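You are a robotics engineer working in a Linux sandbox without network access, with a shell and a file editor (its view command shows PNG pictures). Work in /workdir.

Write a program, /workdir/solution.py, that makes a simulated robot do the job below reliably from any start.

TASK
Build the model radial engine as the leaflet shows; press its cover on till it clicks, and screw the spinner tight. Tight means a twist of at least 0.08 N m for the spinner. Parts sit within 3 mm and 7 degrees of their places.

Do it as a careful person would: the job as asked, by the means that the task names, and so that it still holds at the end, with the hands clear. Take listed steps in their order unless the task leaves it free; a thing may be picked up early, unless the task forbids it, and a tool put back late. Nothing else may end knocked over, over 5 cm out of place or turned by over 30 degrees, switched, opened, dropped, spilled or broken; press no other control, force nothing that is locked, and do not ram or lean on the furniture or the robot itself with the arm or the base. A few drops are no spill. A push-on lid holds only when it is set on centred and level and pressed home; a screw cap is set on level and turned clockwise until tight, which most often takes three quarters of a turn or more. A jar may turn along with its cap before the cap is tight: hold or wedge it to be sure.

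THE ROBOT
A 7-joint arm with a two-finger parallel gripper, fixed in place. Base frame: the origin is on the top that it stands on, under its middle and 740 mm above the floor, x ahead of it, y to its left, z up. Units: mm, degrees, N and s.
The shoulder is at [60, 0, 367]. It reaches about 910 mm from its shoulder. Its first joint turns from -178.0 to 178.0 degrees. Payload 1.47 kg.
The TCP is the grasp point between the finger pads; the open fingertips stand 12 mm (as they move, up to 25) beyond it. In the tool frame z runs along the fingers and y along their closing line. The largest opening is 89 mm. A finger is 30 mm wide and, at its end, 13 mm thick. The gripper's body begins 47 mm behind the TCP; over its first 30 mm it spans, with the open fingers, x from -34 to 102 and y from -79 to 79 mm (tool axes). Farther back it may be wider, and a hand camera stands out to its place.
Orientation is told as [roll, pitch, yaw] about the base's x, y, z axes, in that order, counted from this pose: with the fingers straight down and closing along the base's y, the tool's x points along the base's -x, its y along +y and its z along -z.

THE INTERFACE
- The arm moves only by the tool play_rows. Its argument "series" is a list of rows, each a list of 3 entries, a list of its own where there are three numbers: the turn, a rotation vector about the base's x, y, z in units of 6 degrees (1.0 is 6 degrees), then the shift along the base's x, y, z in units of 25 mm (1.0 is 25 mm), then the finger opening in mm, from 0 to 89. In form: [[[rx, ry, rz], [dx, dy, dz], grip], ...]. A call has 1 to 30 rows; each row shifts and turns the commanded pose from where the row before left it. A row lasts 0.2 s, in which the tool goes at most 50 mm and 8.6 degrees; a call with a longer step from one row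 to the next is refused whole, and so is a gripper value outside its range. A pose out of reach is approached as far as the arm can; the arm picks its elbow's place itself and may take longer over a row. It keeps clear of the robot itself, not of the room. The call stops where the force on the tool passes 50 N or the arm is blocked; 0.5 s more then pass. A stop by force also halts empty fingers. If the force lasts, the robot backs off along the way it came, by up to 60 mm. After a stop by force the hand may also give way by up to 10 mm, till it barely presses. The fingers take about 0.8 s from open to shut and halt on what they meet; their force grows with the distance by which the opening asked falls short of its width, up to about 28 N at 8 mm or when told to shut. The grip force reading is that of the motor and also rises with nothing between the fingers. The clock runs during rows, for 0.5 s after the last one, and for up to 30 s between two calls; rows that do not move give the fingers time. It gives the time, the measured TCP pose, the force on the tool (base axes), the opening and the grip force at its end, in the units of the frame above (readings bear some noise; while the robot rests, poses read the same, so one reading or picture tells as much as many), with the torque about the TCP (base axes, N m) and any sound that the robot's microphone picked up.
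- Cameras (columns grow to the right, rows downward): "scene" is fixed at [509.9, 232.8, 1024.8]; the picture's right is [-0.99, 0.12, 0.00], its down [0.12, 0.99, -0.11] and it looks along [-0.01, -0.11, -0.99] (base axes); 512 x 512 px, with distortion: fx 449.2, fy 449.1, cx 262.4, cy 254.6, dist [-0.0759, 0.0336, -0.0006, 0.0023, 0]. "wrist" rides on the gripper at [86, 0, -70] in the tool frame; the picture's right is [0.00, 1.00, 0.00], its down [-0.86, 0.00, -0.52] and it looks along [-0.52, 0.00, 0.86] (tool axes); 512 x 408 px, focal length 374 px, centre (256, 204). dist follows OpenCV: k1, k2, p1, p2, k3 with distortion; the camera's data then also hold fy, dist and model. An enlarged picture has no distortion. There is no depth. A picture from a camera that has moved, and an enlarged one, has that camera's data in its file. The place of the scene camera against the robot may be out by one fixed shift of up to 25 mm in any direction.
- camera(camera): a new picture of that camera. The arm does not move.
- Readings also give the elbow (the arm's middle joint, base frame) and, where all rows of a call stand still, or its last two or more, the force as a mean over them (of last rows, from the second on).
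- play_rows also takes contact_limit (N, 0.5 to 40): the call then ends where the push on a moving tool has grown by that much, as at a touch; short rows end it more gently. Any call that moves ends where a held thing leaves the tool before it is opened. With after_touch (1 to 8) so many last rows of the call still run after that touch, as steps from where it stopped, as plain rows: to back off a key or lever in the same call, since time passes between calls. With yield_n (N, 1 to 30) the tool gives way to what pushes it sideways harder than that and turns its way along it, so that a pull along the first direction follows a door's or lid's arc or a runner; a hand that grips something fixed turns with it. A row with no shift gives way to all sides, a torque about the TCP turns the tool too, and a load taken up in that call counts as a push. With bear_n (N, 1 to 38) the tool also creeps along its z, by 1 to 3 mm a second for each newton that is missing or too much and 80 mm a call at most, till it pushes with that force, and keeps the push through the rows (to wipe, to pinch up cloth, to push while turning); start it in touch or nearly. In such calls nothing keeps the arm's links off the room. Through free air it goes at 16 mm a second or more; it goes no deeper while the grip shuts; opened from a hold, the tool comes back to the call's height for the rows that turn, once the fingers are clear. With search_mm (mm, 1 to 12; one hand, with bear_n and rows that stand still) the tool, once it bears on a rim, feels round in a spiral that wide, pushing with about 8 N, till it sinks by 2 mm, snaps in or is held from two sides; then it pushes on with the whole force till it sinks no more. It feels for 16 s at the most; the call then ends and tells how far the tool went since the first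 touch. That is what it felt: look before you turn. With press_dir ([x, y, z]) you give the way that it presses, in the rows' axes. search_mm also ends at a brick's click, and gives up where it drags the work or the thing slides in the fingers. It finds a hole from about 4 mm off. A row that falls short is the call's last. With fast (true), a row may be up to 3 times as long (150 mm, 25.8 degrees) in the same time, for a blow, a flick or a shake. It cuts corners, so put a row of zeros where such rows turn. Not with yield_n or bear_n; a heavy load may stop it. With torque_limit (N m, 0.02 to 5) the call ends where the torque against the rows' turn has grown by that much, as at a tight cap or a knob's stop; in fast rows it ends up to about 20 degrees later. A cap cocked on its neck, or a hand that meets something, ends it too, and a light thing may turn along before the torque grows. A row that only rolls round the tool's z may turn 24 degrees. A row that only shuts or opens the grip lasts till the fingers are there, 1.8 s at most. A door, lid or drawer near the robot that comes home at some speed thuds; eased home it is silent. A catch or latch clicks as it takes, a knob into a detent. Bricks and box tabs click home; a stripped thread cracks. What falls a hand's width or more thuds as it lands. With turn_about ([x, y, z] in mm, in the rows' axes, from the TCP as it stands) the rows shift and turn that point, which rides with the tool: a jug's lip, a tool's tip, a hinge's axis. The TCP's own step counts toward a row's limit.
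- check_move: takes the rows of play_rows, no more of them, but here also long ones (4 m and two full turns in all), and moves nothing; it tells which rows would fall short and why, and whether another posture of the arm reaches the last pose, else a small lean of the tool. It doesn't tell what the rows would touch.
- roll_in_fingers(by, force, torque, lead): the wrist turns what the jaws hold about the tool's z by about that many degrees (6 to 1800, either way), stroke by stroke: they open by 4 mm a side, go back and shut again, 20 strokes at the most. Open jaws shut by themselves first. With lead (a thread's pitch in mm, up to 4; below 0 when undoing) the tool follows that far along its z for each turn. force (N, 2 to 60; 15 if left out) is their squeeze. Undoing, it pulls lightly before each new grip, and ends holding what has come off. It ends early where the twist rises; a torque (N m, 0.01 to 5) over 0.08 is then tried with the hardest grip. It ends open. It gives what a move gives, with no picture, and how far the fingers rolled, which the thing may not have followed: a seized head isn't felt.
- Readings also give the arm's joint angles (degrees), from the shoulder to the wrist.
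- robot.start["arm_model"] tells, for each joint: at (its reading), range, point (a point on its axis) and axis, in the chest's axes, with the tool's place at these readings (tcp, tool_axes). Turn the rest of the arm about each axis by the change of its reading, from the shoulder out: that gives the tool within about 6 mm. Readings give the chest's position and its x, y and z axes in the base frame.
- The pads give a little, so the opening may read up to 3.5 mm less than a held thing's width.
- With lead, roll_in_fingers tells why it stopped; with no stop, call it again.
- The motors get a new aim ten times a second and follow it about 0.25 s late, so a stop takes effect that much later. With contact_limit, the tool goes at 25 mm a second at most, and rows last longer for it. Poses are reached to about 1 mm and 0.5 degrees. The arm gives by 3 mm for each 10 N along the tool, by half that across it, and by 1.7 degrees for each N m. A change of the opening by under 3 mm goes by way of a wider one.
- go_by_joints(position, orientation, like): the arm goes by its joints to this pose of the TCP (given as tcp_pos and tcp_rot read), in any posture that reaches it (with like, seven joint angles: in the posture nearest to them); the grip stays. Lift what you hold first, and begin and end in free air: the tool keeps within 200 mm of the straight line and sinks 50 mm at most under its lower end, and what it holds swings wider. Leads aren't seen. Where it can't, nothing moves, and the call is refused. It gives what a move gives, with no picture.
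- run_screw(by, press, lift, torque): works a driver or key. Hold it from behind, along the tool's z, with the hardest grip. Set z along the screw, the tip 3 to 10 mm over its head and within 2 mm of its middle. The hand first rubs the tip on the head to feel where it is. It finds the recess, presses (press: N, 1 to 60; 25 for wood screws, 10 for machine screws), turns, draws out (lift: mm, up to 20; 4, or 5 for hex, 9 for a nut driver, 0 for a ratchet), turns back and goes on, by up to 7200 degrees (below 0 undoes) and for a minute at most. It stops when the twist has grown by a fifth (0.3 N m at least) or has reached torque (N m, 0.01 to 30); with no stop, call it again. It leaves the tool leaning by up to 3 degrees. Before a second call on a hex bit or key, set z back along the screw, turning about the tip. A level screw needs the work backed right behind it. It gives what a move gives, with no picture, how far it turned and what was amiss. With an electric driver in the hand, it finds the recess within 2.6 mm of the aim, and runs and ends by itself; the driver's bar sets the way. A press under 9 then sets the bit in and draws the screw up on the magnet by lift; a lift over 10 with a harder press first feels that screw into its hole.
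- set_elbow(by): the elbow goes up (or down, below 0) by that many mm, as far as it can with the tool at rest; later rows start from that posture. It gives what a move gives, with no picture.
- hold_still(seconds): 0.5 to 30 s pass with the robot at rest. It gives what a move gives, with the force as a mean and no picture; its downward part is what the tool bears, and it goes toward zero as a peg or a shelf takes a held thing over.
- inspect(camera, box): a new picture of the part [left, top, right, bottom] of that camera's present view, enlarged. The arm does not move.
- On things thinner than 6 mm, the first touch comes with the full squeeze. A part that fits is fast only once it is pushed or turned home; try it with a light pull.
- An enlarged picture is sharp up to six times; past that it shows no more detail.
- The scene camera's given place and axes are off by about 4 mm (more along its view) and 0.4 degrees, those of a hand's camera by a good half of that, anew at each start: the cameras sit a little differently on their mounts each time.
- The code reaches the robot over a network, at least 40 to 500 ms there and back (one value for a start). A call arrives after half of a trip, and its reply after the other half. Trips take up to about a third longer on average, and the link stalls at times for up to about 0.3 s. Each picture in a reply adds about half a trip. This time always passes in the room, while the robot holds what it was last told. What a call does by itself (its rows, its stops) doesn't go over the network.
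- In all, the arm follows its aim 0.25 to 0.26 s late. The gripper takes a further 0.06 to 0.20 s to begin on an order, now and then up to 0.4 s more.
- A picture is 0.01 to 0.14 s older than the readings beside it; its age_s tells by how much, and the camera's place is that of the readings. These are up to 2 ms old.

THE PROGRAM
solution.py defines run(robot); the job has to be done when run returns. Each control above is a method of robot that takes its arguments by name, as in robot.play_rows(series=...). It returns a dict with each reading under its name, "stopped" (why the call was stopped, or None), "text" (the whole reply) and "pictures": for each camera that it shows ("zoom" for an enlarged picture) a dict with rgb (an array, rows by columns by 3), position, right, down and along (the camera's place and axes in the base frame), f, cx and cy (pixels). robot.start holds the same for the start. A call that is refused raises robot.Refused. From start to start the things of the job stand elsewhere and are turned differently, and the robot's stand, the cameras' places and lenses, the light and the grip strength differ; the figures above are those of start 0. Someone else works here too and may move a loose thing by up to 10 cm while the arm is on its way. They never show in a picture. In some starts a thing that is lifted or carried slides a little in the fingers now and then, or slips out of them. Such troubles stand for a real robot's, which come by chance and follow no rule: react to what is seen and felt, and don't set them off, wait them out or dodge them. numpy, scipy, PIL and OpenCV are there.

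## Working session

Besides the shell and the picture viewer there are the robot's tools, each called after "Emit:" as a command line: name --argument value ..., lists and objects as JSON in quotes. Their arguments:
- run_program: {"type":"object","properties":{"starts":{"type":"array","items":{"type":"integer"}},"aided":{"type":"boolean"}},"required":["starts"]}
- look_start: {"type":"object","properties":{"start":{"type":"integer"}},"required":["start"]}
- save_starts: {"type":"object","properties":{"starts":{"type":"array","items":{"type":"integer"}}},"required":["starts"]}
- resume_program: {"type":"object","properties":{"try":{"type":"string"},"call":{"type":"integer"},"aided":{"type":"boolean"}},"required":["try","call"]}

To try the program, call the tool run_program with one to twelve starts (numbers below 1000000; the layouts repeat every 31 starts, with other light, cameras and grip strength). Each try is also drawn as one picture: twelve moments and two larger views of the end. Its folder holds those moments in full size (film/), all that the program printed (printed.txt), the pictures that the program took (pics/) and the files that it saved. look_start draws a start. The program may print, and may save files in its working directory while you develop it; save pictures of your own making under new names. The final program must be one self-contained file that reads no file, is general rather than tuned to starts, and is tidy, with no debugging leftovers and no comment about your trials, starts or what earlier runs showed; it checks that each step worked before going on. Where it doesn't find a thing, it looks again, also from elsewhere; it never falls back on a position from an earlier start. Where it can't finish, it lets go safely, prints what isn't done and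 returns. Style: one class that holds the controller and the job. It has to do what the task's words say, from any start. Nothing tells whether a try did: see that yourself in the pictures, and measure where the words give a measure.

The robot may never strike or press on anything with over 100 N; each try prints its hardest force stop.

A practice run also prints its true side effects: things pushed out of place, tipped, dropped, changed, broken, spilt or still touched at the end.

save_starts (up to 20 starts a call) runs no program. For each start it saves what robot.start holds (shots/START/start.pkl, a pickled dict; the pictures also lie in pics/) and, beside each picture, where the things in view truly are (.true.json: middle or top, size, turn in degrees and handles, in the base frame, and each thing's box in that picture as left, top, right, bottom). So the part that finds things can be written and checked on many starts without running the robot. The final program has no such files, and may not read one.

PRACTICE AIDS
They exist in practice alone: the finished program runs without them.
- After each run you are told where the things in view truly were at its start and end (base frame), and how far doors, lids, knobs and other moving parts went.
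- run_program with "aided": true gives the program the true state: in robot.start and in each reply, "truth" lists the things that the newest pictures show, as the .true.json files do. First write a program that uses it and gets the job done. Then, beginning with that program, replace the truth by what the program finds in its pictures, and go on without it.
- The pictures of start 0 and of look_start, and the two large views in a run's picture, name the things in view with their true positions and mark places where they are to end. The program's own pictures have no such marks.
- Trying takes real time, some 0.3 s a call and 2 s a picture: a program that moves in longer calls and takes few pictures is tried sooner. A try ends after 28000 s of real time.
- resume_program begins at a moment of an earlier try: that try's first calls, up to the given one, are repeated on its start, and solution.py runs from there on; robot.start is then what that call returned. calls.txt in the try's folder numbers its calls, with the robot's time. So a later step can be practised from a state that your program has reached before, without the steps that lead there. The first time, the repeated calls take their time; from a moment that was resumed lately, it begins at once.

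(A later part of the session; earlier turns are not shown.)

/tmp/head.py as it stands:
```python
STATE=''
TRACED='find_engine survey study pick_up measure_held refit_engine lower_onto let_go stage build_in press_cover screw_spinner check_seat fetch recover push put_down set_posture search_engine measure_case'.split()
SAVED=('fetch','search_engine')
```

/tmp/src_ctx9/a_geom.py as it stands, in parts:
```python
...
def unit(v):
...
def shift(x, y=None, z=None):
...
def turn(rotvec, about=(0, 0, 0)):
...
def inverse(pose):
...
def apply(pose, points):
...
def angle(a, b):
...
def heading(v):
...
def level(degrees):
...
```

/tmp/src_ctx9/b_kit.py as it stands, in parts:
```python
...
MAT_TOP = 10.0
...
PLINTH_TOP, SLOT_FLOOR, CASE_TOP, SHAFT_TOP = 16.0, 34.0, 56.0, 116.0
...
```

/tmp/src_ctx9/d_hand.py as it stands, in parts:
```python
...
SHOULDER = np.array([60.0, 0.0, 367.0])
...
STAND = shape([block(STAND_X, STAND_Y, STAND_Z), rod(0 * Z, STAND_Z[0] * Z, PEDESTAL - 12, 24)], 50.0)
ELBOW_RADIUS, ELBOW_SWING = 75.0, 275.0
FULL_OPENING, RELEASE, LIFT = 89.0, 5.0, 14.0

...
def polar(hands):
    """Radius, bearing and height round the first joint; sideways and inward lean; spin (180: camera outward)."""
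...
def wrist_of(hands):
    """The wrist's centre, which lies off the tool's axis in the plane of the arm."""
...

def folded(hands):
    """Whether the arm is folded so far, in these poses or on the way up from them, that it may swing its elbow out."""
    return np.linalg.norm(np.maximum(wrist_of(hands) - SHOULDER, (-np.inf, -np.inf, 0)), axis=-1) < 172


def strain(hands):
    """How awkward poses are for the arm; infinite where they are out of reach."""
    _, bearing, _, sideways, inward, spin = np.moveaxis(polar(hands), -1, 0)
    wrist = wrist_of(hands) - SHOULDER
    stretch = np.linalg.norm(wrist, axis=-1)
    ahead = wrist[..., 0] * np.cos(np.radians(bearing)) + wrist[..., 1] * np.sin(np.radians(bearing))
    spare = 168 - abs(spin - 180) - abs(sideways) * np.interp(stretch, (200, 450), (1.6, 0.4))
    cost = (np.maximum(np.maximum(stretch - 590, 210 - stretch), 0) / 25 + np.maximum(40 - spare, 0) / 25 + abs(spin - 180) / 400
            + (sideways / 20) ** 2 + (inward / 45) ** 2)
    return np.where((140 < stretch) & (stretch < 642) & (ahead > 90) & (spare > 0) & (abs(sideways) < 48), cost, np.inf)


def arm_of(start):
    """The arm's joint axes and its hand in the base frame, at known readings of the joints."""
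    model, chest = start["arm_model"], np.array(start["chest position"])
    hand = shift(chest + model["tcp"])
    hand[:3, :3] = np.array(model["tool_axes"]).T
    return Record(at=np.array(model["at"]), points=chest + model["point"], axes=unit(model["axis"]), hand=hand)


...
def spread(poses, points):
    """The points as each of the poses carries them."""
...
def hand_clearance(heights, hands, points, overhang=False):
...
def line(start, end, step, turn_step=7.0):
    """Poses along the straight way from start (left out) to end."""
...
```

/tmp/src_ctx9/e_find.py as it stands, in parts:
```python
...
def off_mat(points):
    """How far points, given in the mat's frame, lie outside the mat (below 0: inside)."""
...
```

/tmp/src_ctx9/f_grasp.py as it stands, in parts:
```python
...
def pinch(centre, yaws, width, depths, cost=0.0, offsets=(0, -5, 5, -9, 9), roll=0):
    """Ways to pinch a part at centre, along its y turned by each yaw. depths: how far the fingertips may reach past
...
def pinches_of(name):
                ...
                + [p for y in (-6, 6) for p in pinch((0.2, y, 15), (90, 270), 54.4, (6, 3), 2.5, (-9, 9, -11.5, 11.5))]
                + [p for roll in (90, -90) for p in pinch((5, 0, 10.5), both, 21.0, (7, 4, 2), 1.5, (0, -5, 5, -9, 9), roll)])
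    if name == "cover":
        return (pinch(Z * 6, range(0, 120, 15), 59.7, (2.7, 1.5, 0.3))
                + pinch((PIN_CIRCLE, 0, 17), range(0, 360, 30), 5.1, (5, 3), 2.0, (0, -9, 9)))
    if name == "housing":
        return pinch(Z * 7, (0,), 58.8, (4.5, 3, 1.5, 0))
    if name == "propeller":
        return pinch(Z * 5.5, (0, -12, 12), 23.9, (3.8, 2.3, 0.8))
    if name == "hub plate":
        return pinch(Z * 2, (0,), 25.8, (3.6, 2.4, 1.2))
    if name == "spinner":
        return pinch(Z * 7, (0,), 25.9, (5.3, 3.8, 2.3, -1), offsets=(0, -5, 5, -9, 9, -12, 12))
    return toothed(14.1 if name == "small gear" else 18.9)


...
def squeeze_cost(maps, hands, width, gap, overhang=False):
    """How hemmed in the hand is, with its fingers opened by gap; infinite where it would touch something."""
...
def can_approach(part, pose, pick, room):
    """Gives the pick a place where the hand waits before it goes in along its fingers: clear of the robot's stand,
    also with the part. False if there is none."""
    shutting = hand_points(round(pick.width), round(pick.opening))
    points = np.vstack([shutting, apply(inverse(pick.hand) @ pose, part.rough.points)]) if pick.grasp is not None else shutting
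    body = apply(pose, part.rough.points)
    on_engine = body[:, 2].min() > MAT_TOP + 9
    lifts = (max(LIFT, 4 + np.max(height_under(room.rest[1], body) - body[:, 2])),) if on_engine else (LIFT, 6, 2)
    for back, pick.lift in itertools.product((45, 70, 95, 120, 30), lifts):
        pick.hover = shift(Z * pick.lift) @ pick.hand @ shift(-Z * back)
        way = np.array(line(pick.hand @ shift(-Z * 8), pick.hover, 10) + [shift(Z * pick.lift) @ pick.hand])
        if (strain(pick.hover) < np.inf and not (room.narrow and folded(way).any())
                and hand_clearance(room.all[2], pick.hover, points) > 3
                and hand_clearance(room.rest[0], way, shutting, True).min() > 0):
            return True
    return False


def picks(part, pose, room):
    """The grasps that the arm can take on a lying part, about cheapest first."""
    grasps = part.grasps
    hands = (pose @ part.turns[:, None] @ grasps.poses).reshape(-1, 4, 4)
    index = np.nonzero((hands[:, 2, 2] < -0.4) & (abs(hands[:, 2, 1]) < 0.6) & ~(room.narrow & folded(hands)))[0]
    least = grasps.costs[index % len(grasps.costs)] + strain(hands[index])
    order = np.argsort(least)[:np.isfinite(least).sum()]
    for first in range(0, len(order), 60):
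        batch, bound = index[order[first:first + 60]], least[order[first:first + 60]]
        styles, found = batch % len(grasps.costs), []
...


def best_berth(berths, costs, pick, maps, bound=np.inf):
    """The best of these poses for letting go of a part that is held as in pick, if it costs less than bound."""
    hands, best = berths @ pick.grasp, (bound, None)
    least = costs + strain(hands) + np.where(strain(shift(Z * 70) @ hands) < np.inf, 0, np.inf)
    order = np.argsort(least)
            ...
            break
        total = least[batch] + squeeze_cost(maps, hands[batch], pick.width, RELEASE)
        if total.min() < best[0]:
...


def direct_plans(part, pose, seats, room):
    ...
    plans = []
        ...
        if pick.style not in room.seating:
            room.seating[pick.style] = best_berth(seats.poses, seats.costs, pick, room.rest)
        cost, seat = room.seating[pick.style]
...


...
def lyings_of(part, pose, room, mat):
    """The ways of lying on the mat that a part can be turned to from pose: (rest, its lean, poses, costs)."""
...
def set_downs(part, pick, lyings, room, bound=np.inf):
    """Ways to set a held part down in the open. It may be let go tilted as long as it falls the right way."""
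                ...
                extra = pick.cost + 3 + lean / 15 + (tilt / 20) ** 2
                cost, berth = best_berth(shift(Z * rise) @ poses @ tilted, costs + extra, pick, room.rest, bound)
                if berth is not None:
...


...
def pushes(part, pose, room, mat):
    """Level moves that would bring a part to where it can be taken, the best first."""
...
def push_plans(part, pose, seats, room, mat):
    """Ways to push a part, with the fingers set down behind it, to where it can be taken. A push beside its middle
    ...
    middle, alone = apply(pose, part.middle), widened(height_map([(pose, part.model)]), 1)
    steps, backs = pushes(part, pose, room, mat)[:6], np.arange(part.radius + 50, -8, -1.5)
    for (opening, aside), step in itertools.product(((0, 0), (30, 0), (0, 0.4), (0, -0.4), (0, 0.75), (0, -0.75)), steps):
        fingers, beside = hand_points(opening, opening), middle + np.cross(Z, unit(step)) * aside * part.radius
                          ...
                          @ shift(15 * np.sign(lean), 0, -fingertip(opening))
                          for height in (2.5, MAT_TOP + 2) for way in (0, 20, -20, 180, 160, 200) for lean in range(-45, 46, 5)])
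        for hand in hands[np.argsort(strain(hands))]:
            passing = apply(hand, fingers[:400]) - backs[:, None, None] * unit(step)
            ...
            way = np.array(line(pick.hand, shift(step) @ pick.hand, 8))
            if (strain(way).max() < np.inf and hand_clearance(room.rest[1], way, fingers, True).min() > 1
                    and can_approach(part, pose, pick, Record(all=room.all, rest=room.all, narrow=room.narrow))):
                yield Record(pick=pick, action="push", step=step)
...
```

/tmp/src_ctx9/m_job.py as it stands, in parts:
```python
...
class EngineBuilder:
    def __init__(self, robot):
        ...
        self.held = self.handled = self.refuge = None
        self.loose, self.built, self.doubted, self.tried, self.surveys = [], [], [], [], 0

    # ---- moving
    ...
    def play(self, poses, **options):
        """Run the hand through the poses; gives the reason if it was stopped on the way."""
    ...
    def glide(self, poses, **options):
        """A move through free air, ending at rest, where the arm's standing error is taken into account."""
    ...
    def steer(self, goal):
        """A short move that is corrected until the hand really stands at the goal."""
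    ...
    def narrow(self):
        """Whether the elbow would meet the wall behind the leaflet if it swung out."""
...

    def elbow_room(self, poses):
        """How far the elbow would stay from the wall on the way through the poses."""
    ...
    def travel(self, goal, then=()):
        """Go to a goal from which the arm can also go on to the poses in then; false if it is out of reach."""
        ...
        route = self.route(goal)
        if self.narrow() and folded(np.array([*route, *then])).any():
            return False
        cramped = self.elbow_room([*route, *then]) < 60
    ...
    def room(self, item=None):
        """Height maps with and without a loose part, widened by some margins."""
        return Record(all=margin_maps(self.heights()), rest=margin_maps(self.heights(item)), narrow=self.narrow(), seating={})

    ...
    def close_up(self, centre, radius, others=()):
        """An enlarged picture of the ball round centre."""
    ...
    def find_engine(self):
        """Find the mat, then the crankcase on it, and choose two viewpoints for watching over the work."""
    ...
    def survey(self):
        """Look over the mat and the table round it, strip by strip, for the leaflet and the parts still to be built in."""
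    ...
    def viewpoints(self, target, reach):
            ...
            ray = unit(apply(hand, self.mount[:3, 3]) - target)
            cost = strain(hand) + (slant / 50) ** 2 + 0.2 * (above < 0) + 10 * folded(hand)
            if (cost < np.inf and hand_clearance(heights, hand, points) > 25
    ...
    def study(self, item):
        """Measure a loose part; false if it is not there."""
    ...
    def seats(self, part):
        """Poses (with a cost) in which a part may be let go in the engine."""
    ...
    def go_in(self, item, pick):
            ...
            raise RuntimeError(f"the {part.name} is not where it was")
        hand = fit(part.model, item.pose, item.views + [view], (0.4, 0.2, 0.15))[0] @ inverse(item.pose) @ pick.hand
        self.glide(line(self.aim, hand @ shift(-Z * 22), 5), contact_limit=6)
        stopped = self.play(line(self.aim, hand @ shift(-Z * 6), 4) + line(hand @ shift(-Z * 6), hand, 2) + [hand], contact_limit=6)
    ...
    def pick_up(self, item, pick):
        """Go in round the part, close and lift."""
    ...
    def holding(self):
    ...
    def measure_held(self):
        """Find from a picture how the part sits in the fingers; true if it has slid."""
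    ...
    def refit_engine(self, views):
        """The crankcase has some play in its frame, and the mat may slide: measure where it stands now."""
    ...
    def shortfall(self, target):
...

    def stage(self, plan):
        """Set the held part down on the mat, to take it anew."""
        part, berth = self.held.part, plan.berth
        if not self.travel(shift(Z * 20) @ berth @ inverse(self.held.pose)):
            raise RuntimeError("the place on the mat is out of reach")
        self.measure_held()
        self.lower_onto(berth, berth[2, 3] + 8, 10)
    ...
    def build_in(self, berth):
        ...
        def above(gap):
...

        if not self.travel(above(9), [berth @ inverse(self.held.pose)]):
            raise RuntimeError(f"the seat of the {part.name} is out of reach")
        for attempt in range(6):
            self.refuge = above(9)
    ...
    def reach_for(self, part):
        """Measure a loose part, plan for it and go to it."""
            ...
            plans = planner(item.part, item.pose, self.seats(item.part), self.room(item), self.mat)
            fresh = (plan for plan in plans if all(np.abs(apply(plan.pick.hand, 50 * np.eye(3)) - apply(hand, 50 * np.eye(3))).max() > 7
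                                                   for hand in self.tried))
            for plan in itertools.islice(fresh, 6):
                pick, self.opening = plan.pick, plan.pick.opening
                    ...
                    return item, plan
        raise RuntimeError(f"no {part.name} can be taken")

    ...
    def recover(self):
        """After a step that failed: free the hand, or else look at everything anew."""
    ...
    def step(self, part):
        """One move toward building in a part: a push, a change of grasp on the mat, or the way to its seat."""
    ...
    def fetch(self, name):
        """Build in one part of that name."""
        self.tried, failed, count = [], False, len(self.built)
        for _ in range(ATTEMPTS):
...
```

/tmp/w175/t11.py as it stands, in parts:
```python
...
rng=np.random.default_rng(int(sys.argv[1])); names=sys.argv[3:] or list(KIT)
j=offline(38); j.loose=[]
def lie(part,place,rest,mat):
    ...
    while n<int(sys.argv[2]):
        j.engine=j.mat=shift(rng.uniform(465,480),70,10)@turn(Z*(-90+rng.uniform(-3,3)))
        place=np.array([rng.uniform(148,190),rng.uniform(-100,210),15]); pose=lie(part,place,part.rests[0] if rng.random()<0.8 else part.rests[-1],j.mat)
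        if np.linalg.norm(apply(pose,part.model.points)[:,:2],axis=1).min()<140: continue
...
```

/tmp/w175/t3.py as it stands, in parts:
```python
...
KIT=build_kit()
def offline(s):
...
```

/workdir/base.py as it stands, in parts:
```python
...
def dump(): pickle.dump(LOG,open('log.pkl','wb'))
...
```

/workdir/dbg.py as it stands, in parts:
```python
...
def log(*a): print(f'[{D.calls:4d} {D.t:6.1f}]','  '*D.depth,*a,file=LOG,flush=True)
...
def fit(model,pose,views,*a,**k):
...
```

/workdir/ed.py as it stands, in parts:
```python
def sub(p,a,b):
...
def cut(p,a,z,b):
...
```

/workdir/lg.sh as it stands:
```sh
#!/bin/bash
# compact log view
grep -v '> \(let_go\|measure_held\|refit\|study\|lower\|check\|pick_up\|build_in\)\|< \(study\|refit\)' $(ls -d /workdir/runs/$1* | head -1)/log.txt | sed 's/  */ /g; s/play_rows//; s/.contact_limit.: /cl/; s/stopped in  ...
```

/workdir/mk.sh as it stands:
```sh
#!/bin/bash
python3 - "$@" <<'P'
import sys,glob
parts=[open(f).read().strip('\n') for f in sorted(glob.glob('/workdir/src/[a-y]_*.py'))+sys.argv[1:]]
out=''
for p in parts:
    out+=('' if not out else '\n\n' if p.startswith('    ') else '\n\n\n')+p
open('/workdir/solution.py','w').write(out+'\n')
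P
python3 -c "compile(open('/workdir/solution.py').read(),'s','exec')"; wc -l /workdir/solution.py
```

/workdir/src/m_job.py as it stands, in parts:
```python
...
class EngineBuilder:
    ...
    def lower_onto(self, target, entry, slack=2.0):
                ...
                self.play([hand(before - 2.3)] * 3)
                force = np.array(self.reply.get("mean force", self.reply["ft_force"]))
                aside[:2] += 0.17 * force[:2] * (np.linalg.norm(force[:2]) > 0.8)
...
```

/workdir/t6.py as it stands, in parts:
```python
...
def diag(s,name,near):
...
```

```bash
cd /workdir && cat ed.py && python3 - <<'E'
from ed import *
D,F,M='src/d_hand.py','src/f_grasp.py','src/m_job.py'
cut(D,'def folded(hands):','def strain(hands):','''def unfolding(hands):
    """How near the wrist comes to the shoulder, in these poses or on the way up from them."""
    return np.linalg.norm(np.maximum(wrist_of(hands) - SHOULDER, (-np.inf, -np.inf, 0)), axis=-1)


''')
sub(D,'ELBOW_RADIUS, ELBOW_SWING = 75.0, 275.0\n','ELBOW_RADIUS, ELBOW_SWING, FOLDED = 75.0, 275.0, 172.0  # an arm that is folded further may swing its elbow out\n')
sub(F,'''        if (strain(pick.hover) < np.inf and not (room.narrow and folded(way).any())
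                and hand_clearance(room.all[2], pick.hover, points) > 3
''','''        if (room.strain(way).max() < np.inf and hand_clearance(room.all[2], pick.hover, points) > 3
''')
sub(F,''' & (abs(hands[:, 2, 1]) < 0.6) & ~(room.narrow & folded(hands)))[0]''',''' & (abs(hands[:, 2, 1]) < 0.6))[0]''')
sub(F,'least = grasps.costs[index % len(grasps.costs)] + strain(hands[index])','least = grasps.costs[index % len(grasps.costs)] + room.strain(hands[index])')
sub(F,'def best_berth(berths, costs, pick, maps, bound=np.inf):','def best_berth(berths, costs, pick, room, bound=np.inf):')
sub(F,'least = costs + strain(hands) + np.where(strain(shift(Z * 70) @ hands) < np.inf, 0, np.inf)','least = costs + room.strain(hands) + np.where(strain(shift(Z * 70) @ hands) < np.inf, 0, np.inf)')
sub(F,'squeeze_cost(maps, hands[batch], pick.width, RELEASE)','squeeze_cost(room.rest, hands[batch], pick.width, RELEASE)')
sub(F,'best_berth(seats.poses, seats.costs, pick, room.rest)','best_berth(seats.poses, seats.costs, pick, room)')
sub(F,'costs + extra, pick, room.rest, bound)','costs + extra, pick, room, bound)')
sub(F,'        for hand in hands[np.argsort(strain(hands))]:','        for hand in hands[np.argsort(room.strain(hands))]:')
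sub(F,'if (strain(way).max() < np.inf and hand_clearance(room.rest[1], way','if (room.strain(way).max() < np.inf and hand_clearance(room.rest[1], way')
sub(F,'narrow=room.narrow','strain=room.strain')
sub(F,'''        return pinch(Z * 5.5, (0, -12, 12), 23.9, (3.8, 2.3, 0.8))
''','''        blade = [p for x, width in ((45, 20.3), (62, 22.4), (80, 19.6)) for p in pinch((x, 0, 5.8), both, width, (4.5, 3.2), x / 20, (0,))]
        return pinch(Z * 5.5, (0, -12, 12), 23.9, (3.8, 2.3, 0.8)) + blade
''')
sub(M,'''        self.loose, self.built, self.doubted, self.tried, self.surveys = [], [], [], [], 0
''','''        self.loose, self.built, self.doubted, self.surveys = [], [], [], 0
        self.tried, self.unreached = [], []
''')
sub(M,'''    def elbow_room(self, poses):''','''    def strain(self, hands):
        """The arm's strain, which is infinite also where the elbow may swing into the wall or the hand has failed to go."""
        barred = self.narrow() & (unfolding(hands) < FOLDED) | resembles(hands, self.unreached, 40)
        return np.where(barred, np.inf, strain(hands))

    def elbow_room(self, poses):''')
sub(M,'''        if self.narrow() and folded(np.array([*route, *then])).any():
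''','''        if self.narrow() and unfolding(np.array([*route, *then])).min() < min(FOLDED, unfolding(self.aim)) - 6:
''')
sub(M,'narrow=self.narrow(), seating={}','strain=self.strain, seating={}')
sub(M,'10 * folded(hand)','10 * (unfolding(hand) < FOLDED)')
sub(D,'def arm_of(start):','''def resembles(hands, others, tolerance):
    """Which of the poses are about the same as one of the others."""
    marks = spread(np.reshape(others, (-1, 4, 4)), 50 * np.eye(3))
    return (np.abs(spread(hands, 50 * np.eye(3))[..., None, :, :] - marks).max((-1, -2)) < tolerance).any(-1)


def arm_of(start):''')
sub(M,'''            fresh = (plan for plan in plans if all(np.abs(apply(plan.pick.hand, 50 * np.eye(3)) - apply(hand, 50 * np.eye(3))).max() > 7
                                                   for hand in self.tried))
''','''            fresh = (plan for plan in plans if not resembles(plan.pick.hand, self.tried, 7))
''')
sub(M,'''        raise RuntimeError(f"no {part.name} can be taken")''','''        self.tried, self.unreached = [], []
        raise RuntimeError(f"no {part.name} can be taken")''')
sub(M,'''        self.tried, failed, count = [], False, len(self.built)''','''        self.tried, self.unreached, failed, count = [], [], False, len(self.built)''')
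sub(M,'''        if not self.travel(shift(Z * 20) @ berth @ inverse(self.held.pose)):
            raise RuntimeError("the place on the mat is out of reach")
''','''        self.carry(shift(Z * 20) @ berth, berth)
''')
sub(M,'''        if not self.travel(above(9), [berth @ inverse(self.held.pose)]):
            raise RuntimeError(f"the seat of the {part.name} is out of reach")
''','''        self.carry(above(9) @ self.held.pose, berth)
''')
sub(M,'''    def stage(self, plan):''','''    def carry(self, above, berth):
        """Take the held part to the pose above its berth."""
        grasp = inverse(self.held.pose)
        if not self.travel(above @ grasp, [berth @ grasp]):
            self.unreached.append(berth @ grasp)
            raise RuntimeError(f"the place for the {self.held.part.name} is out of reach")

    def stage(self, plan):''')
sub(M,'''        hand = fit(part.model, item.pose, item.views + [view], (0.4, 0.2, 0.15))[0] @ inverse(item.pose) @ pick.hand
''','''        seen = fit(part.model, item.pose, item.views + [view], (0.4, 0.2, 0.15), (item.pose, np.diag([0, 0, 0, 1, 1, 1])))[0]
        hand = seen @ inverse(item.pose) @ pick.hand
''')
E
grep -n "folded\|narrow" src/*.py t*.py dbg.py | grep -v "^src/m_job.py.*def narrow"
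```

```text
def sub(p,a,b):
    p='/workdir/'+p; s=open(p).read(); assert s.count(a)==1,(p,s.count(a),a); open(p,'w').write(s.replace(a,b))
def cut(p,a,z,b):
    p='/workdir/'+p; s=open(p).read(); i=s.index(a); k=s.index(z,i) if z else len(s); open(p,'w').write(s[:i]+b+s[k:])
src/d_hand.py:7:ELBOW_RADIUS, ELBOW_SWING, FOLDED = 75.0, 275.0, 172.0  # an arm that is folded further may swing its elbow out
src/m_job.py:91:        barred = self.narrow() & (unfolding(hands) < FOLDED) | resembles(hands, self.unreached, 40)
src/m_job.py:102:        if self.narrow() and unfolding(np.array([*route, *then])).min() < min(FOLDED, unfolding(self.aim)) - 6:
t19.py:5:    print(s%31,E[:2,3].round(),round(heading(E[:3,0])),'wall',round(WALL_X-apply(inverse(E),SHOULDER)[0]),j.narrow(),[(i.part.name[:5],i.middle[:2].round().tolist(),round(float(off_mat(apply(inverse(E),i.middle))))) for i in near])
```

```bash
cd /workdir && python3 - <<'E'
from ed import *
sub('src/f_grasp.py','''[p for x, width in ((45, 20.3), (62, 22.4), (80, 19.6)) for p in pinch((x, 0, 5.8), both, width, (4.5, 3.2), x / 20, (0,))]''','''[p for x in (45, 60, 75) for p in pinch((x, 0, 5.8), both, 22.2, (4.5, 3.2), x / 20, (0,))]''')
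sub('t11.py',"shift(rng.uniform(465,480),70,10)","shift(rng.uniform(465,480),EY,10)")
sub('t11.py',"rng.uniform(-100,210),15]","rng.uniform(EY-170,230),15]")
sub('t11.py',"j=offline(38); j.loose=[]","j=offline(38); j.loose=[]; EY=float(os.environ.get('EY',70)); j.leaflet=shift(470,EY-230,0)@turn(Z*-90)")
E
(EY=170 timeout 560 python3 t11.py 1 40 cylinder > /tmp/mc1.txt 2>&1 &) ; EY=170 timeout 560 python3 t11.py 2 30 propeller spinner > /tmp/mc2.txt 2>&1; sleep 5; cat /tmp/mc1.txt /tmp/mc2.txt
```

```text
cylinder {'plan': 29, 'skew': 10, 'none': 1} 77 ['168,120,9 y-108 t36 off1']
propeller {'push': 10, 'skew': 4, 'none': 7, 'plan': 9} 118 ['162,60,9 y84 t8 off10', '164,98,5 y122 t8 off16', '155,97,2 y-74 t8 off22', '159,115,5 y-42 t6 off22', '166,6,0 y107 t0 off21', '150,146,2 y106 t6 off30']
spinner {'plan': 28, 'skew': 2} 37 []
```

```bash
cd /workdir && cat > t20.py <<'E'
"""Monte Carlo: keep the poses near the stand that have no plan"""
exec(open('t11.py').read().split('for name in names:')[0])
out=[]
for name in names:
    part=KIT[name]; C=collections.Counter(); t=time.time(); n=0
    j.built=[Record(part=KIT['cover'],pose=shift(Z*56))] if 'gear' in name else []
    while n<int(sys.argv[2]):
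        j.engine=j.mat=shift(rng.uniform(465,475),EY,10)@turn(Z*(-90+rng.uniform(-1,1)))
        place=np.array([rng.uniform(148,190),rng.uniform(EY-170,230),15]); pose=lie(part,place,part.rests[0] if rng.random()<0.8 else part.rests[-1],j.mat)
        if np.linalg.norm(apply(pose,part.model.points)[:,:2],axis=1).min()<140: continue
        n+=1; item=Record(part=part,pose=pose); j.loose=[item]; A=(part,pose,j.seats(part),j.room(item),j.mat)
        kind=next((f.__name__[:4] for f in (plans_for,skewed_plans,push_plans) if next(f(*A),None)),'none'); C[kind]+=1
        out.append((name,kind,pose,j.mat,EY))
    print(name,dict(C),round(time.time()-t),flush=True)
pickle.dump(out,open(f'/tmp/mc_{sys.argv[1]}.pkl','wb'))
E
(EY=170 timeout 560 python3 t20.py 3 60 cylinder > /tmp/mc1.txt 2>&1 ; EY=70 timeout 560 python3 t20.py 5 60 cylinder >> /tmp/mc1.txt 2>&1 &) & EY=170 timeout 560 python3 t20.py 4 40 propeller > /tmp/mc2.txt 2>&1; EY=70 timeout 560 python3 t20.py 6 40 propeller >> /tmp/mc2.txt 2>&1; sleep 5; cat /tmp/mc1.txt /tmp/mc2.txt
```

```text
cylinder {'plan': 43, 'skew': 17} 104
cylinder {'skew': 15, 'plan': 45} 108
propeller {'plan': 25, 'push': 5, 'skew': 7, 'none': 3} 71
propeller {'plan': 12, 'none': 10, 'push': 10, 'skew': 8} 278
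```

```bash
cd /workdir && cat > t21.py <<'E'
from t3 import *
j=offline(38); j.built=[]
cases=[c for k in (4,6) for c in pickle.load(open(f'/tmp/mc_{k}.pkl','rb')) if c[1] in sys.argv[1:]]
for name,kind,pose,mat,EY in cases:
    part=KIT[name]; j.engine=j.mat=mat; j.leaflet=shift(470,EY-230,0)@turn(Z*-90); item=Record(part=part,pose=pose); j.loose=[item]; room=j.room(item)
    t=time.time(); st=pushes(part,pose,room,mat); p=next(push_plans(part,pose,j.seats(part),room,mat),None)
    print(kind,EY,pose[:3,3].round(),'yaw',round(heading(pose[:3,0])%180),'tilt',round(angle(pose[:3,2],Z)),'off',round(float(off_mat(apply(inverse(mat),pose[:3,3])))),'steps',len(st),p and (p.step[:2].round(),polar(p.pick.hand).round(),p.pick.hand[:3,3].round(),p.pick.opening),round(time.time()-t,1),flush=True)
E
python3 t21.py none push
```

```text
push 170.0 [173. 161.  10.] yaw 78 tilt 0 off -2 steps 15 (array([55.,  0.]), array([227.,  62.,  41.,  31.,  16., 118.]), array([166., 201.,  41.]), 0) 14.3
push 170.0 [167.  60.  10.] yaw 107 tilt 8 off 3 steps 1 (array([80.,  0.]), array([108.,  10.,  40.,   8.,  44., 170.]), array([166.,  20.,  40.]), 0) 3.9
push 170.0 [181.  46.  10.] yaw 79 tilt 0 off -13 steps 7 (array([48., 27.]), array([111.,  18.,  40.,   6.,  45., 172.]), array([166.,  34.,  40.]), 0) 2.5
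none 170.0 [156.  21.   0.] yaw 86 tilt 0 off 18 steps 0 None 0.1
none 170.0 [164.  75.   9.] yaw 96 tilt 8 off 5 steps 0 None 2.0
none 170.0 [162.  81.   3.] yaw 102 tilt 8 off 14 steps 0 None 1.4
push 170.0 [184. 162.  10.] yaw 89 tilt 0 off -17 steps 14 (array([55.,  0.]), array([194.,  57.,  41.,  29.,  19., 123.]), array([167., 162.,  41.]), 0) 4.4
push 170.0 [186.  82.  10.] yaw 84 tilt 0 off -16 steps 8 (array([48., 27.]), array([130.,  34.,  41.,  12.,  27., 156.]), array([168.,  72.,  41.]), 0) 3.4
none 70.0 [158.  -8.   3.] yaw 101 tilt 8 off 13 steps 3 None 11.1
push 70.0 [174.  70.  10.] yaw 75 tilt 0 off -4 steps 8 (array([55.,  0.]), array([154.,  46.,  41.,  25.,  24., 134.]), array([168., 110.,  41.]), 0) 13.6
push 70.0 [177.  42.  10.] yaw 88 tilt 0 off -9 steps 5 (array([80.,  0.]), array([113.,  22.,  41.,  15.,  37., 158.]), array([165.,  42.,  41.]), 30) 8.8
push 70.0 [168.   3.  10.] yaw 105 tilt 4 off 1 steps 8 (array([80.,  0.]), array([111., -20.,  40., -14.,  38., 200.]), array([164., -38.,  40.]), 0) 15.6
none 70.0 [163.  52.   9.] yaw 92 tilt 8 off 4 steps 1 None 6.3
none 70.0 [154. 159.   0.] yaw 85 tilt 0 off 20 steps 2 None 6.3
none 70.0 [156. -27.   5.] yaw 78 tilt 8 off 15 steps 3 None 11.0
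none 70.0 [153. -34.   1.] yaw 92 tilt 4 off 12 steps 0 None 0.1
push 70.0 [157. 145.   5.] yaw 138 tilt 8 off 13 steps 17 (array([69., 40.]), array([153.,  44.,  41.,  17.,  25., 146.]), array([170., 107.,  41.]), 0) 19.1
none 70.0 [153.  90.   4.] yaw 115 tilt 8 off 18 steps 0 None 2.9
none 70.0 [151. -79.   0.] yaw 88 tilt 0 off 22 steps 1 None 3.7
none 70.0 [157. 155.   5.] yaw 81 tilt 8 off 13 steps 12 None 24.7
push 70.0 [154. 123.   5.] yaw 153 tilt 6 off 13 steps 19 (array([40., 69.]), array([163.,  25.,  40.,  -6.,  24., 195.]), array([207.,  69.,  40.]), 0) 33.8
push 70.0 [149. 210.   3.] yaw 117 tilt 8 off 22 steps 2 (array([26., 15.]), array([267.,  82.,  31.,  16.,  25., 148.]), array([ 95., 265.,  31.]), 0) 14.6
push 70.0 [167.  28.   9.] yaw 109 tilt 8 off 8 steps 4 (array([80.,  0.]), array([106.,  -7.,  40.,  -5.,  40., 187.]), array([166., -12.,  40.]), 0) 15.9
none 70.0 [157. 152.   5.] yaw 76 tilt 8 off 12 steps 11 None 27.5
push 70.0 [186.  90.  10.] yaw 88 tilt 0 off -16 steps 10 (array([48., 27.]), array([135.,  36.,  41.,  13.,  27., 154.]), array([169.,  80.,  41.]), 0) 7.7
none 70.0 [155.  53.   3.] yaw 104 tilt 8 off 17 steps 0 None 3.0
push 70.0 [170. -30.  10.] yaw 94 tilt 4 off 0 steps 12 (array([80.,  0.]), array([125., -34.,  40., -25.,  37., 214.]), array([163., -70.,  40.]), 0) 15.1
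push 70.0 [167. -38.   9.] yaw 68 tilt 8 off 7 steps 9 (array([ 69., -40.]), array([109.,   5.,  40.,  10.,  39., 165.]), array([168.,   9.,  40.]), 0) 13.2
```

```bash
cd /workdir && python3 - <<'E'
from ed import *
F='src/f_grasp.py'
sub(F,'''    steps, backs = pushes(part, pose, room, mat)[:6], np.arange(part.radius + 50, -8, -1.5)
''','''    steps, backs = pushes(part, pose, room, mat)[:5] + [X * 55], np.arange(part.radius + 50, -8, -1.5)
''')
sub(F,'((0, 0), (30, 0), (0, 0.4), (0, -0.4), (0, 0.75), (0, -0.75))','((0, 0), (30, 0), (0, 0.4), (0, -0.4), (0, 0.8), (0, -0.8))')
sub(F,'for way in (0, 20, -20, 180, 160, 200) for lean in range(-45, 46, 5)])','for way in (0, 20, -20, 180, 160, 200) for lean in range(-60, 61, 5)])')
sub(F,'''        for hand in hands[np.argsort(room.strain(hands))]:
''','''        efforts = room.strain(shift(step / 2) @ hands)
        for hand in hands[np.argsort(efforts)[:np.isfinite(efforts).sum()]]:
''')
E
python3 t21.py none
```

```text
none 170.0 [156.  21.   0.] yaw 86 tilt 0 off 18 steps 0 None 1.2
none 170.0 [164.  75.   9.] yaw 96 tilt 8 off 5 steps 0 None 3.5
none 170.0 [162.  81.   3.] yaw 102 tilt 8 off 14 steps 0 None 2.8
none 70.0 [158.  -8.   3.] yaw 101 tilt 8 off 13 steps 3 None 5.8
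none 70.0 [163.  52.   9.] yaw 92 tilt 8 off 4 steps 1 None 5.0
none 70.0 [154. 159.   0.] yaw 85 tilt 0 off 20 steps 2 (array([55.,  0.]), array([257.,  71.,  30.,  39.,  32., 309.]), array([146., 242.,  30.]), 0) 5.4
none 70.0 [156. -27.   5.] yaw 78 tilt 8 off 15 steps 3 None 5.6
none 70.0 [153. -34.   1.] yaw 92 tilt 4 off 12 steps 0 None 1.1
none 70.0 [153.  90.   4.] yaw 115 tilt 8 off 18 steps 0 None 4.1
none 70.0 [151. -79.   0.] yaw 88 tilt 0 off 22 steps 1 None 2.7
none 70.0 [157. 155.   5.] yaw 81 tilt 8 off 13 steps 12 (array([55.,  0.]), array([255.,  69.,  30.,  38.,  33., 311.]), array([150., 238.,  30.]), 0) 12.6
none 70.0 [157. 152.   5.] yaw 76 tilt 8 off 12 steps 11 (array([55.,  0.]), array([253.,  68.,  30.,  34.,  30., 132.]), array([153., 235.,  30.]), 0) 14.5
none 70.0 [155.  53.   3.] yaw 104 tilt 8 off 17 steps 0 None 5.0
```

```bash
cd /workdir && ./lg.sh 041_start159 220 | awk -F'[][ ]+' '$2>=622 && $2<=730' | cut -c1-150 | sed 's/w 2[0-9.]* //' | head -75; cat main8.py; cat mkd.py
```

```text
[624 1260.5] picked [31 0 -6 163 5 26 9]
[627 1264.0] hfit [-0.64 -0.37 0.11] [-0.04 0.06 -0.43] 0.52 [126, 137, 65, 72, 71, 71, 65, 66]
[628 1264.0] fit refit_engine 1 d [0.36 -0.28 -0.] [-0. 0. -0.09] m 0.52
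[632 1273.8]  17 {cl6} | STOP13 p [476.2, 271.1, 141.9] F [-0.8, -0.1, 0.1] 
[633 1275.2]  3 {} | p [476.4, 271.4, 141.8] F [-2.9, -1.9, 5.9] mean force: [-3.25, -3.11, 5.59]
[634 1276.6]  3 {} | p [476.4, 271.6, 141.8] F [-3.7, -3.6, 4.8] mean force: [-3.05, -2.65, 4.84]
[635 1278.0]  3 {} | p [476.2, 271.5, 141.9] F [-0.3, 0.1, 4.1] mean force: [-0.63, -0.3, 3.68]
[636 1279.4]  3 {} | p [476.3, 271.5, 141.9] F [-0.2, 0.2, 3.8] mean force: [-0.51, -0.06, 3.57]
[636 1279.4] < lower_onto 12.797369204801456
[638 1281.8] hfit [-0.58 0.26 -0.74] [0.01 0.55 -0.13] 0.5 [121, 137, 62, 71, 65, 69, 64, 65]
[639 1281.8] fit refit_engine 1 d [-0.07 0.24 -0.] [-0. 0. -0.05] m 0.50
[641 1289.2]  18 {cl6} | STOP14 p [476.1, 271.4, 142.2] F [-1.4, -0.4, 0.0] 
[642 1290.6]  3 {} | p [476.2, 271.5, 142.1] F [-4.9, -1.6, 6.1] mean force: [-4.98, -1.16, 5.68]
[643 1292.0]  3 {} | p [476.2, 271.6, 142.1] F [-4.6, -3.9, 6.5] mean force: [-4.54, -2.38, 5.61]
[644 1293.4]  3 {} | p [476.2, 271.6, 142.1] F [-3.1, -1.3, 4.9] mean force: [-2.58, -1.29, 4.7]
[645 1294.9]  3 {} | p [476.1, 271.5, 142.2] F [-0.4, -0.2, 3.9] mean force: [-0.57, 0.11, 3.21]
[645 1294.9] < lower_onto 12.283303073767954
[647 1297.3] hfit [-0.32 0.16 0.05] [0.01 0.08 -0.02] 0.58 [136, 139, 62, 72, 66, 69, 66, 66]
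[648 1297.3] fit refit_engine 1 d [0.21 0.32 -0.] [-0. 0. 0.] m 0.53
[651 1305.2]  17 {cl6} | STOP13 p [475.6, 272.4, 142.2] F [0.3, -1.0, 0.6] 
[652 1306.6]  3 {} | p [475.8, 272.4, 142.1] F [-2.7, -2.0, 5.7] mean force: [-3.53, -2.37, 5.78]
[653 1308.0]  3 {} | p [475.8, 272.4, 142.1] F [-2.0, -2.0, 4.6] mean force: [-2.19, -1.46, 5.08]
[654 1309.4]  3 {} | p [475.8, 272.4, 142.1] F [-1.9, -1.1, 3.5] mean force: [-1.87, -1.86, 5.19]
[655 1310.8]  3 {} | p [475.8, 272.3, 142.2] F [0.3, -0.2, 3.1] mean force: [-0.39, -0.35, 3.5]
[655 1310.8] < lower_onto 12.330757877449187
[657 1313.2] hfit [0.1 -0.21 -0.01] [-0.01 0.09 -0.06] 0.58 [138, 140, 61, 72, 66, 67, 67, 64]
[658 1313.2] fit refit_engine 1 d [-0.04 -0.17 0.] [-0. 0. 0.02] m 0.47
[661 1322.2]  18 {cl6} | STOP13 p [476.0, 271.7, 142.1] F [-1.7, -0.1, 0.8] 
[662 1323.6]  3 {} | p [476.3, 271.9, 141.9] F [-5.8, -1.6, 7.9] mean force: [-5.51, -2.06, 7.92]
[663 1325.0]  3 {} | p [476.2, 271.8, 142.0] F [-2.4, -0.1, 6.0] mean force: [-2.7, -0.04, 6.04]
[664 1326.4]  3 {} | p [476.2, 271.8, 142.0] F [-1.2, -0.5, 5.9] mean force: [-2.07, 0.38, 5.78]
[665 1327.8]  3 {} | p [476.2, 271.8, 142.0] F [-0.8, -0.1, 2.6] mean force: [-0.66, -0.64, 3.61]
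[665 1327.8] < lower_onto 12.112555711861631
[667 1330.3] hfit [-0.24 -0.09 0.05] [-0.01 0.13 -0.11] 0.55 [129, 138, 62, 71, 66, 66, 67, 64]
[668 1330.3] fit refit_engine 1 d [0.18 -0.17 -0.] [-0. 0. 0.04] m 0.49
[670 1336.6]  17 {cl6} | STOP7 p [478.8, 272.2, 156.1] F [-0.8, -0.2, 0.2] 
[671 1338.0]  3 {} | p [478.0, 271.7, 156.1] F [1.3, -0.1, 3.0] mean force: [1.24, 0.21, 3.15]
[672 1339.4]  3 {} | p [477.9, 271.7, 156.1] F [0.6, 0.1, 2.3] mean force: [0.61, 0.17, 3.09]
[673 1340.8]  3 {} | p [477.9, 271.7, 156.1] F [1.1, 0.9, 2.7] mean force: [0.92, 0.01, 2.83]
[674 1342.2]  3 {} | p [477.8, 271.6, 156.1] F [1.0, 0.4, 4.0] mean force: [1.26, -0.01, 3.08]
[674 1342.2] < lower_onto 26.217227663100942
[676 1344.0] hfit [-0.36 -0.13 0.08] [-0.03 0.12 -0.03] 0.56 [132, 142, 63, 70, 67, 64, 67, 65]
[677 1344.0] fit refit_engine 1 d [-0.15 0.06 0.] [-0. -0. -0.02] m 0.52
[680 1351.7]  17 {cl6} | STOP8 p [478.3, 272.6, 155.8] F [-0.1, 0.2, 0.8] 
[681 1353.1]  3 {} | p [476.1, 272.3, 153.8] F [-1.2, -0.1, 0.6] mean force: [-0.55, -0.48, 0.33]
[682 1356.3]  12 {cl6} | p [475.3, 271.6, 129.6] F [1.2, 0.6, -0.6] 
[682 1356.3] < lower_onto -0.20341936984360132
[693 1369.9] fit refit_engine 2 d [-0. 0.15 -0.] [0. -0. 0.06] m 0.36
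[693 1369.9] SEAT [0.13 0.44 0.5] yaw -0.1 tilt 0.3 [0.66] True 0
[693 1369.9] > fetch hub plate
[699 1382.9] locate hub plate [476.5 134.99 16.37] yaw -8.5 tilt 1.5 m 0.60 off [-0.09 -0.06 -0.44] sunk -6.03 green 0.0
[699 1382.9] plan plan hub plate seat cost 2.1 (2.1) w25.8 o11 [437. 18. 42. 1. -1. 199.] [492. 33. 136. -0. -0. 176.] tcp [0. 0. 26.1] t4.0
[702 1390.5] fit go_in 1 d [0.04 -0.17 -0.01] [0. 0.09 0.04] m 0.60
[702 1390.5] fit go_in 3 d [-0.01 -0.09 -0.02] [-1.26 1.54 21.29] m 0.57
[706 1400.6] picked [31 20 -12 136 13 24 -29]
[709 1403.6] hfit [-0.71 -0.66 0.01] [-0.01 0.03 0.01] 0.46 [93, 96]
[710 1403.6] fit refit_engine 1 d [-0.16 -0.03 -0.] [0. -0. -0.12] m 0.43
[713 1410.4]  14 {cl6} | STOP8 p [472.0, 271.5, 150.4] F [-1.0, -1.1, 0.4] 
[714 1411.8]  3 {} | p [473.9, 271.8, 150.4] F [-2.6, -1.5, 6.4] mean force: [-1.23, -0.68, 4.56]
[715 1413.2]  3 {} | p [473.4, 271.6, 150.5] F [0.4, 0.8, 2.7] mean force: [0.39, 0.39, 3.19]
[716 1414.6]  3 {} | p [473.0, 271.1, 150.4] F [0.1, 0.6, 3.7] mean force: [0.74, 0.31, 3.0]
[717 1416.0]  3 {} | p [472.9, 271.2, 150.4] F [1.3, -0.8, 4.5] mean force: [0.56, -0.63, 3.24]
[717 1416.0] < lower_onto 14.639047108127187
[719 1417.8] hfit [0.2 0.22 0.] [-0. 0. -0.02] 0.44 [86, 96]
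[720 1417.8] fit refit_engine 1 d [0.2 0.17 -0.] [-0. -0. -0.03] m 0.41
[723 1424.8]  14 {cl6} | STOP9 p [473.3, 272.1, 150.1] F [-0.5, 0.2, 0.2] 
[724 1426.2]  3 {} | p [472.4, 271.6, 149.6] F [-0.2, 0.4, 2.6] mean force: [0.47, 0.33, 1.56]
[725 1427.9]  8 {cl6} | STOP4 p [472.4, 271.9, 148.5] F [0.4, 0.0, 0.0] 
[726 1429.4]  3 {} | p [471.2, 270.5, 146.5] F [-0.8, 0.1, 1.6] mean force: [-1.21, 0.47, 0.09]
[727 1431.6]  7 {cl6} | p [471.1, 270.5, 136.1] F [-3.4, -0.1, 3.4] 
[727 1431.6] < lower_onto 0.33713893285379015
def force_stage(j,item,rest):
    part=item.part; assert j.study(item); room=j.room(item); ly=[(rest,90 if rest[2,2]<0.9 else 0,*staging_poses(part,rest,room,j.mat))]; plans=[]; seen=set()
    for pick in picks(part,item.pose,room):
        if pick.style not in seen and can_approach(part,item.pose,pick,room):
            seen.add(pick.style); plans+=set_downs(part,pick,ly,room)
            if len(plans)>3: break
    plan=min(plans,key=lambda p:p.cost); j.opening=plan.pick.opening; log('NOTE forced',part.name,polar(plan.pick.hand).round(),polar(plan.berth@plan.pick.grasp).round(),plan.pick.grasp[:3,3])
    assert j.travel(plan.pick.hover); j.pick_up(item,plan.pick); j.stage(plan); return j.loose[-1]
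def main(j):
    if not STATE: j.find_engine(); j.survey()
    item=next(i for i in j.loose if i.part.name=='hub plate')
    item=force_stage(j,item,np.eye(4)); D.verbose=True; go=j.go_in
    for down in (0,0,0.8,0.8,1.5,1.5):
        def deeper(item,pick):
            hand=go(item,pick)
            if down: j.play([shift(-Z*down)@j.aim]*3)
            return hand
        j.go_in=deeper; log('NOTE down',down)
        try: item=force_stage(j,item,np.eye(4))
        except Exception as e:
            log('NOTE hub failed',repr(e)); j.free_hand(); j.survey(); item=next(i for i in j.loose if i.part.name=='hub plate')
    D.verbose=False; j.go_in=go
    j.fetch('exhaust ring')
    cyl=sorted((i for i in j.loose if i.part.name=='cylinder'),key=lambda i:abs(polar(i.pose)[0]-480)); keep=j.loose
    item=force_stage(j,cyl[0],turn(X*90)); item=force_stage(j,item,turn(Y*-2.5)@turn(X*180))
    others=[i.middle for i in j.loose if i.part.name=='cylinder' and i is not item]
    opts=j.options; j.options=lambda part:((i,p) for i,p in opts(part) if all(distance(i.middle,o)>10 for o in others))
    j.fetch('cylinder')
"""mkd.py main_file [state.pkl]: debug build"""
import sys,base64,subprocess
st=base64.b64encode(open(sys.argv[2],'rb').read()).decode() if len(sys.argv)>2 else ''
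open('/tmp/head.py','w').write(f"STATE={st!r}\nTRACED='find_engine survey study pick_up measure_held refit_engine lower_onto let_go stage build_in press_cover screw_spinner check_seat fetch recover push put_down set_posture search_engine measure_case'.split()\nSAVED=('fetch','search_engine')\n")
subprocess.run(['/workdir/mk.sh','/tmp/head.py',sys.argv[1],'/workdir/dbg.py'])
```

```bash
cd /workdir && cat > main9.py <<'E'
def lower_peck(self, target, entry, slack=2.0, lead=0.6):
        aside, stalls, held_up = np.zeros(3), 0, False

        def hand(short):
            return shift(aside + Z * short) @ target @ inverse(self.held.pose)

        for _ in range(24):
            before = self.shortfall(target)
            if held_up:
                self.play([hand(before + 1.5)] * 2 * (stalls > 0 and before > 5) + [hand(before - 2.3)] * 3)
                force = np.array(self.reply.get("mean force", self.reply["ft_force"]))
                held_up = force[2] > 2.5 or self.shortfall(target) < 3
                stalls = stalls + 1 if held_up and self.shortfall(target) > before - 0.8 else 0
                push = force * (1, 1, 0) * (np.linalg.norm(force[:2]) > 0.8)
                aside += 0.17 * push + lead * (stalls > 0 and before > 5) * (unit(push) if push.any() else level(137.5 * stalls))
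                log('   ',round(self.shortfall(target),1),'F',force.round(1),'at',(self.hand@self.held.pose-D.true)[:2,3].round(1),'aside',aside[:2].round(1))
            else:
                poses = [self.aim]
                for short, step in ((entry - target[2, 3] - 8, 1.5), (3, 3), (-0.8, 1.5)):
                    if -1 < short < (poses[-1] @ self.held.pose)[2, 3] - target[2, 3]:
                        poses += line(poses[-1], hand(short), step)
                self.play(poses[1:], contact_limit=6)
                held_up = True
            if self.shortfall(target) < (slack if stalls else 0.9) or stalls > 5 or not self.holding():
                break
        return self.shortfall(target)
def blade_stage(j,item,x):
    part=item.part; assert j.study(item); room=j.room(item); ly=lyings_of(part,item.pose,room,j.mat); plans=[]
    for pick in picks(part,item.pose,room):
        if abs(abs(pick.grasp[0,3])-x)<6 and pick.width<23 and can_approach(part,item.pose,pick,room):
            plans+=set_downs(part,pick,ly,room)
            if plans: break
    plan=min(plans,key=lambda p:p.cost); j.opening=plan.pick.opening; log('NOTE forced',part.name,polar(plan.pick.hand).round(),polar(plan.berth@plan.pick.grasp).round(),plan.pick.grasp[:3,3])
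    assert j.travel(plan.pick.hover); j.pick_up(item,plan.pick); j.stage(plan); return j.loose[-1]
def main(j):
    if not STATE: j.find_engine(); j.survey()
    for x in (45,75):
        try: blade_stage(j,next(i for i in j.loose if i.part.name=='propeller'),x)
        except Exception as e: log('NOTE failed',repr(e)); j.recover()
    rng=np.random.default_rng(1); part=j.kit['propeller']
    item,plan=j.reach_for(part); j.pick_up(item,plan.pick); berth=plan.berth; seat=inverse(j.engine)@berth; entry=MAT_TOP+SHAFT_TOP
    above=lambda gap: shift(Z*(entry+gap-berth[2,3]))@j.engine@seat@inverse(j.held.pose)
    j.carry(above(9)@j.held.pose,berth)
    for k in range(14):
        off=shift(level(rng.uniform(0,360))*rng.uniform(0.5,1.5))
        for name,f in (('old',EngineBuilder.lower_onto),('peck',lower_peck)):
            j.measure_held(); j.refit_engine([j.close_up(apply(j.engine,Z*60),62)]); D.true=j.engine@seat
            j.steer(off@above(4)); c=D.calls; short=f(j,off@j.engine@seat,entry)
            log('RESULT',name,off[:2,3].round(1),round(short,1),D.calls-c)
            j.glide(line(j.aim,above(9),4))
E
python3 mkd.py main9.py
```

```text
2041 /workdir/solution.py
```

Emit:
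run_program --starts '[191]'

```text
start 191: the program ran to its end; ended at 298 s after 118 calls; force stops 0; side effects: eng prop is still touched; picture: runs/042_start191/film.png
truly, at the start (base frame, mm): exhaust ring middle [729.0, -19.0, 16.0], turned -4.0 degrees; finned cylinder middle [476.0, -38.0, 21.0], turned 90.0 degrees; finned cylinder middle [564.0, 279.0, 11.0], turned -172.0 degrees; finned cylinder middle [413.0, 73.0, 21.0], turned 92.0 degrees; finned cylinder middle [290.0, 26.0, 21.0], turned 102.0 degrees; finned cylinder middle [428.0, 281.0, 11.0], turned -146.0 degrees; finned cylinder middle [330.0, 280.0, 11.0], turned 27.0 degrees; finned cylinder middle [306.0, 108.0, 21.0], turned 12.0 degrees; ignition ring middle [815.0, 112.0, 16.0], turned 8.0 degrees; large gear middle [793.0, 211.0, 15.0], turned -107.0 degrees; small gear middle [639.0, 61.0, 15.0], turned 144.0 degrees; small gear middle [651.0, 251.0, 15.0], turned 168.0 degrees; small gear middle [434.0, 197.0, 15.0], turned 63.0 degrees; gear housing middle [711.0, 248.0, 22.0], turned 176.0 degrees; propeller middle [247.0, -43.0, 16.0], turned 88.0 degrees; hub plate middle [526.0, -15.0, 19.0], turned 180.0 degrees
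truly, at the end (base frame, mm): exhaust ring middle [729.0, -19.0, 16.0], turned -4.0 degrees; finned cylinder middle [476.0, -38.0, 21.0], turned 89.0 degrees; finned cylinder middle [564.0, 279.0, 11.0], turned -172.0 degrees; finned cylinder middle [413.0, 73.0, 21.0], turned 92.0 degrees; finned cylinder middle [290.0, 26.0, 21.0], turned 102.0 degrees; finned cylinder middle [428.0, 281.0, 11.0], turned -146.0 degrees; finned cylinder middle [330.0, 280.0, 11.0], turned 27.0 degrees; finned cylinder middle [306.0, 108.0, 21.0], turned 12.0 degrees; ignition ring middle [815.0, 112.0, 16.0], turned 8.0 degrees; large gear middle [793.0, 211.0, 15.0], turned -107.0 degrees; small gear middle [639.0, 61.0, 15.0], turned 144.0 degrees; small gear middle [651.0, 251.0, 15.0], turned 168.0 degrees; small gear middle [434.0, 197.0, 15.0], turned 63.0 degrees; gear housing middle [711.0, 248.0, 22.0], turned 176.0 degrees; propeller middle [519.0, 120.0, 117.0], turned 180.0 degrees; hub plate middle [526.0, -15.0, 19.0], turned 180.0 degrees
 - 2.3)] * 3)
              ~~~~~~~~~~~~~~~~~~~~~~~~~^~~~~~~~~~~~~~~~~~~~~~~~~~~~~
TypeError: can't multiply sequence by non-int of type 'numpy.bool'

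built 0 robot t 297.4 real 375 calls 118
```

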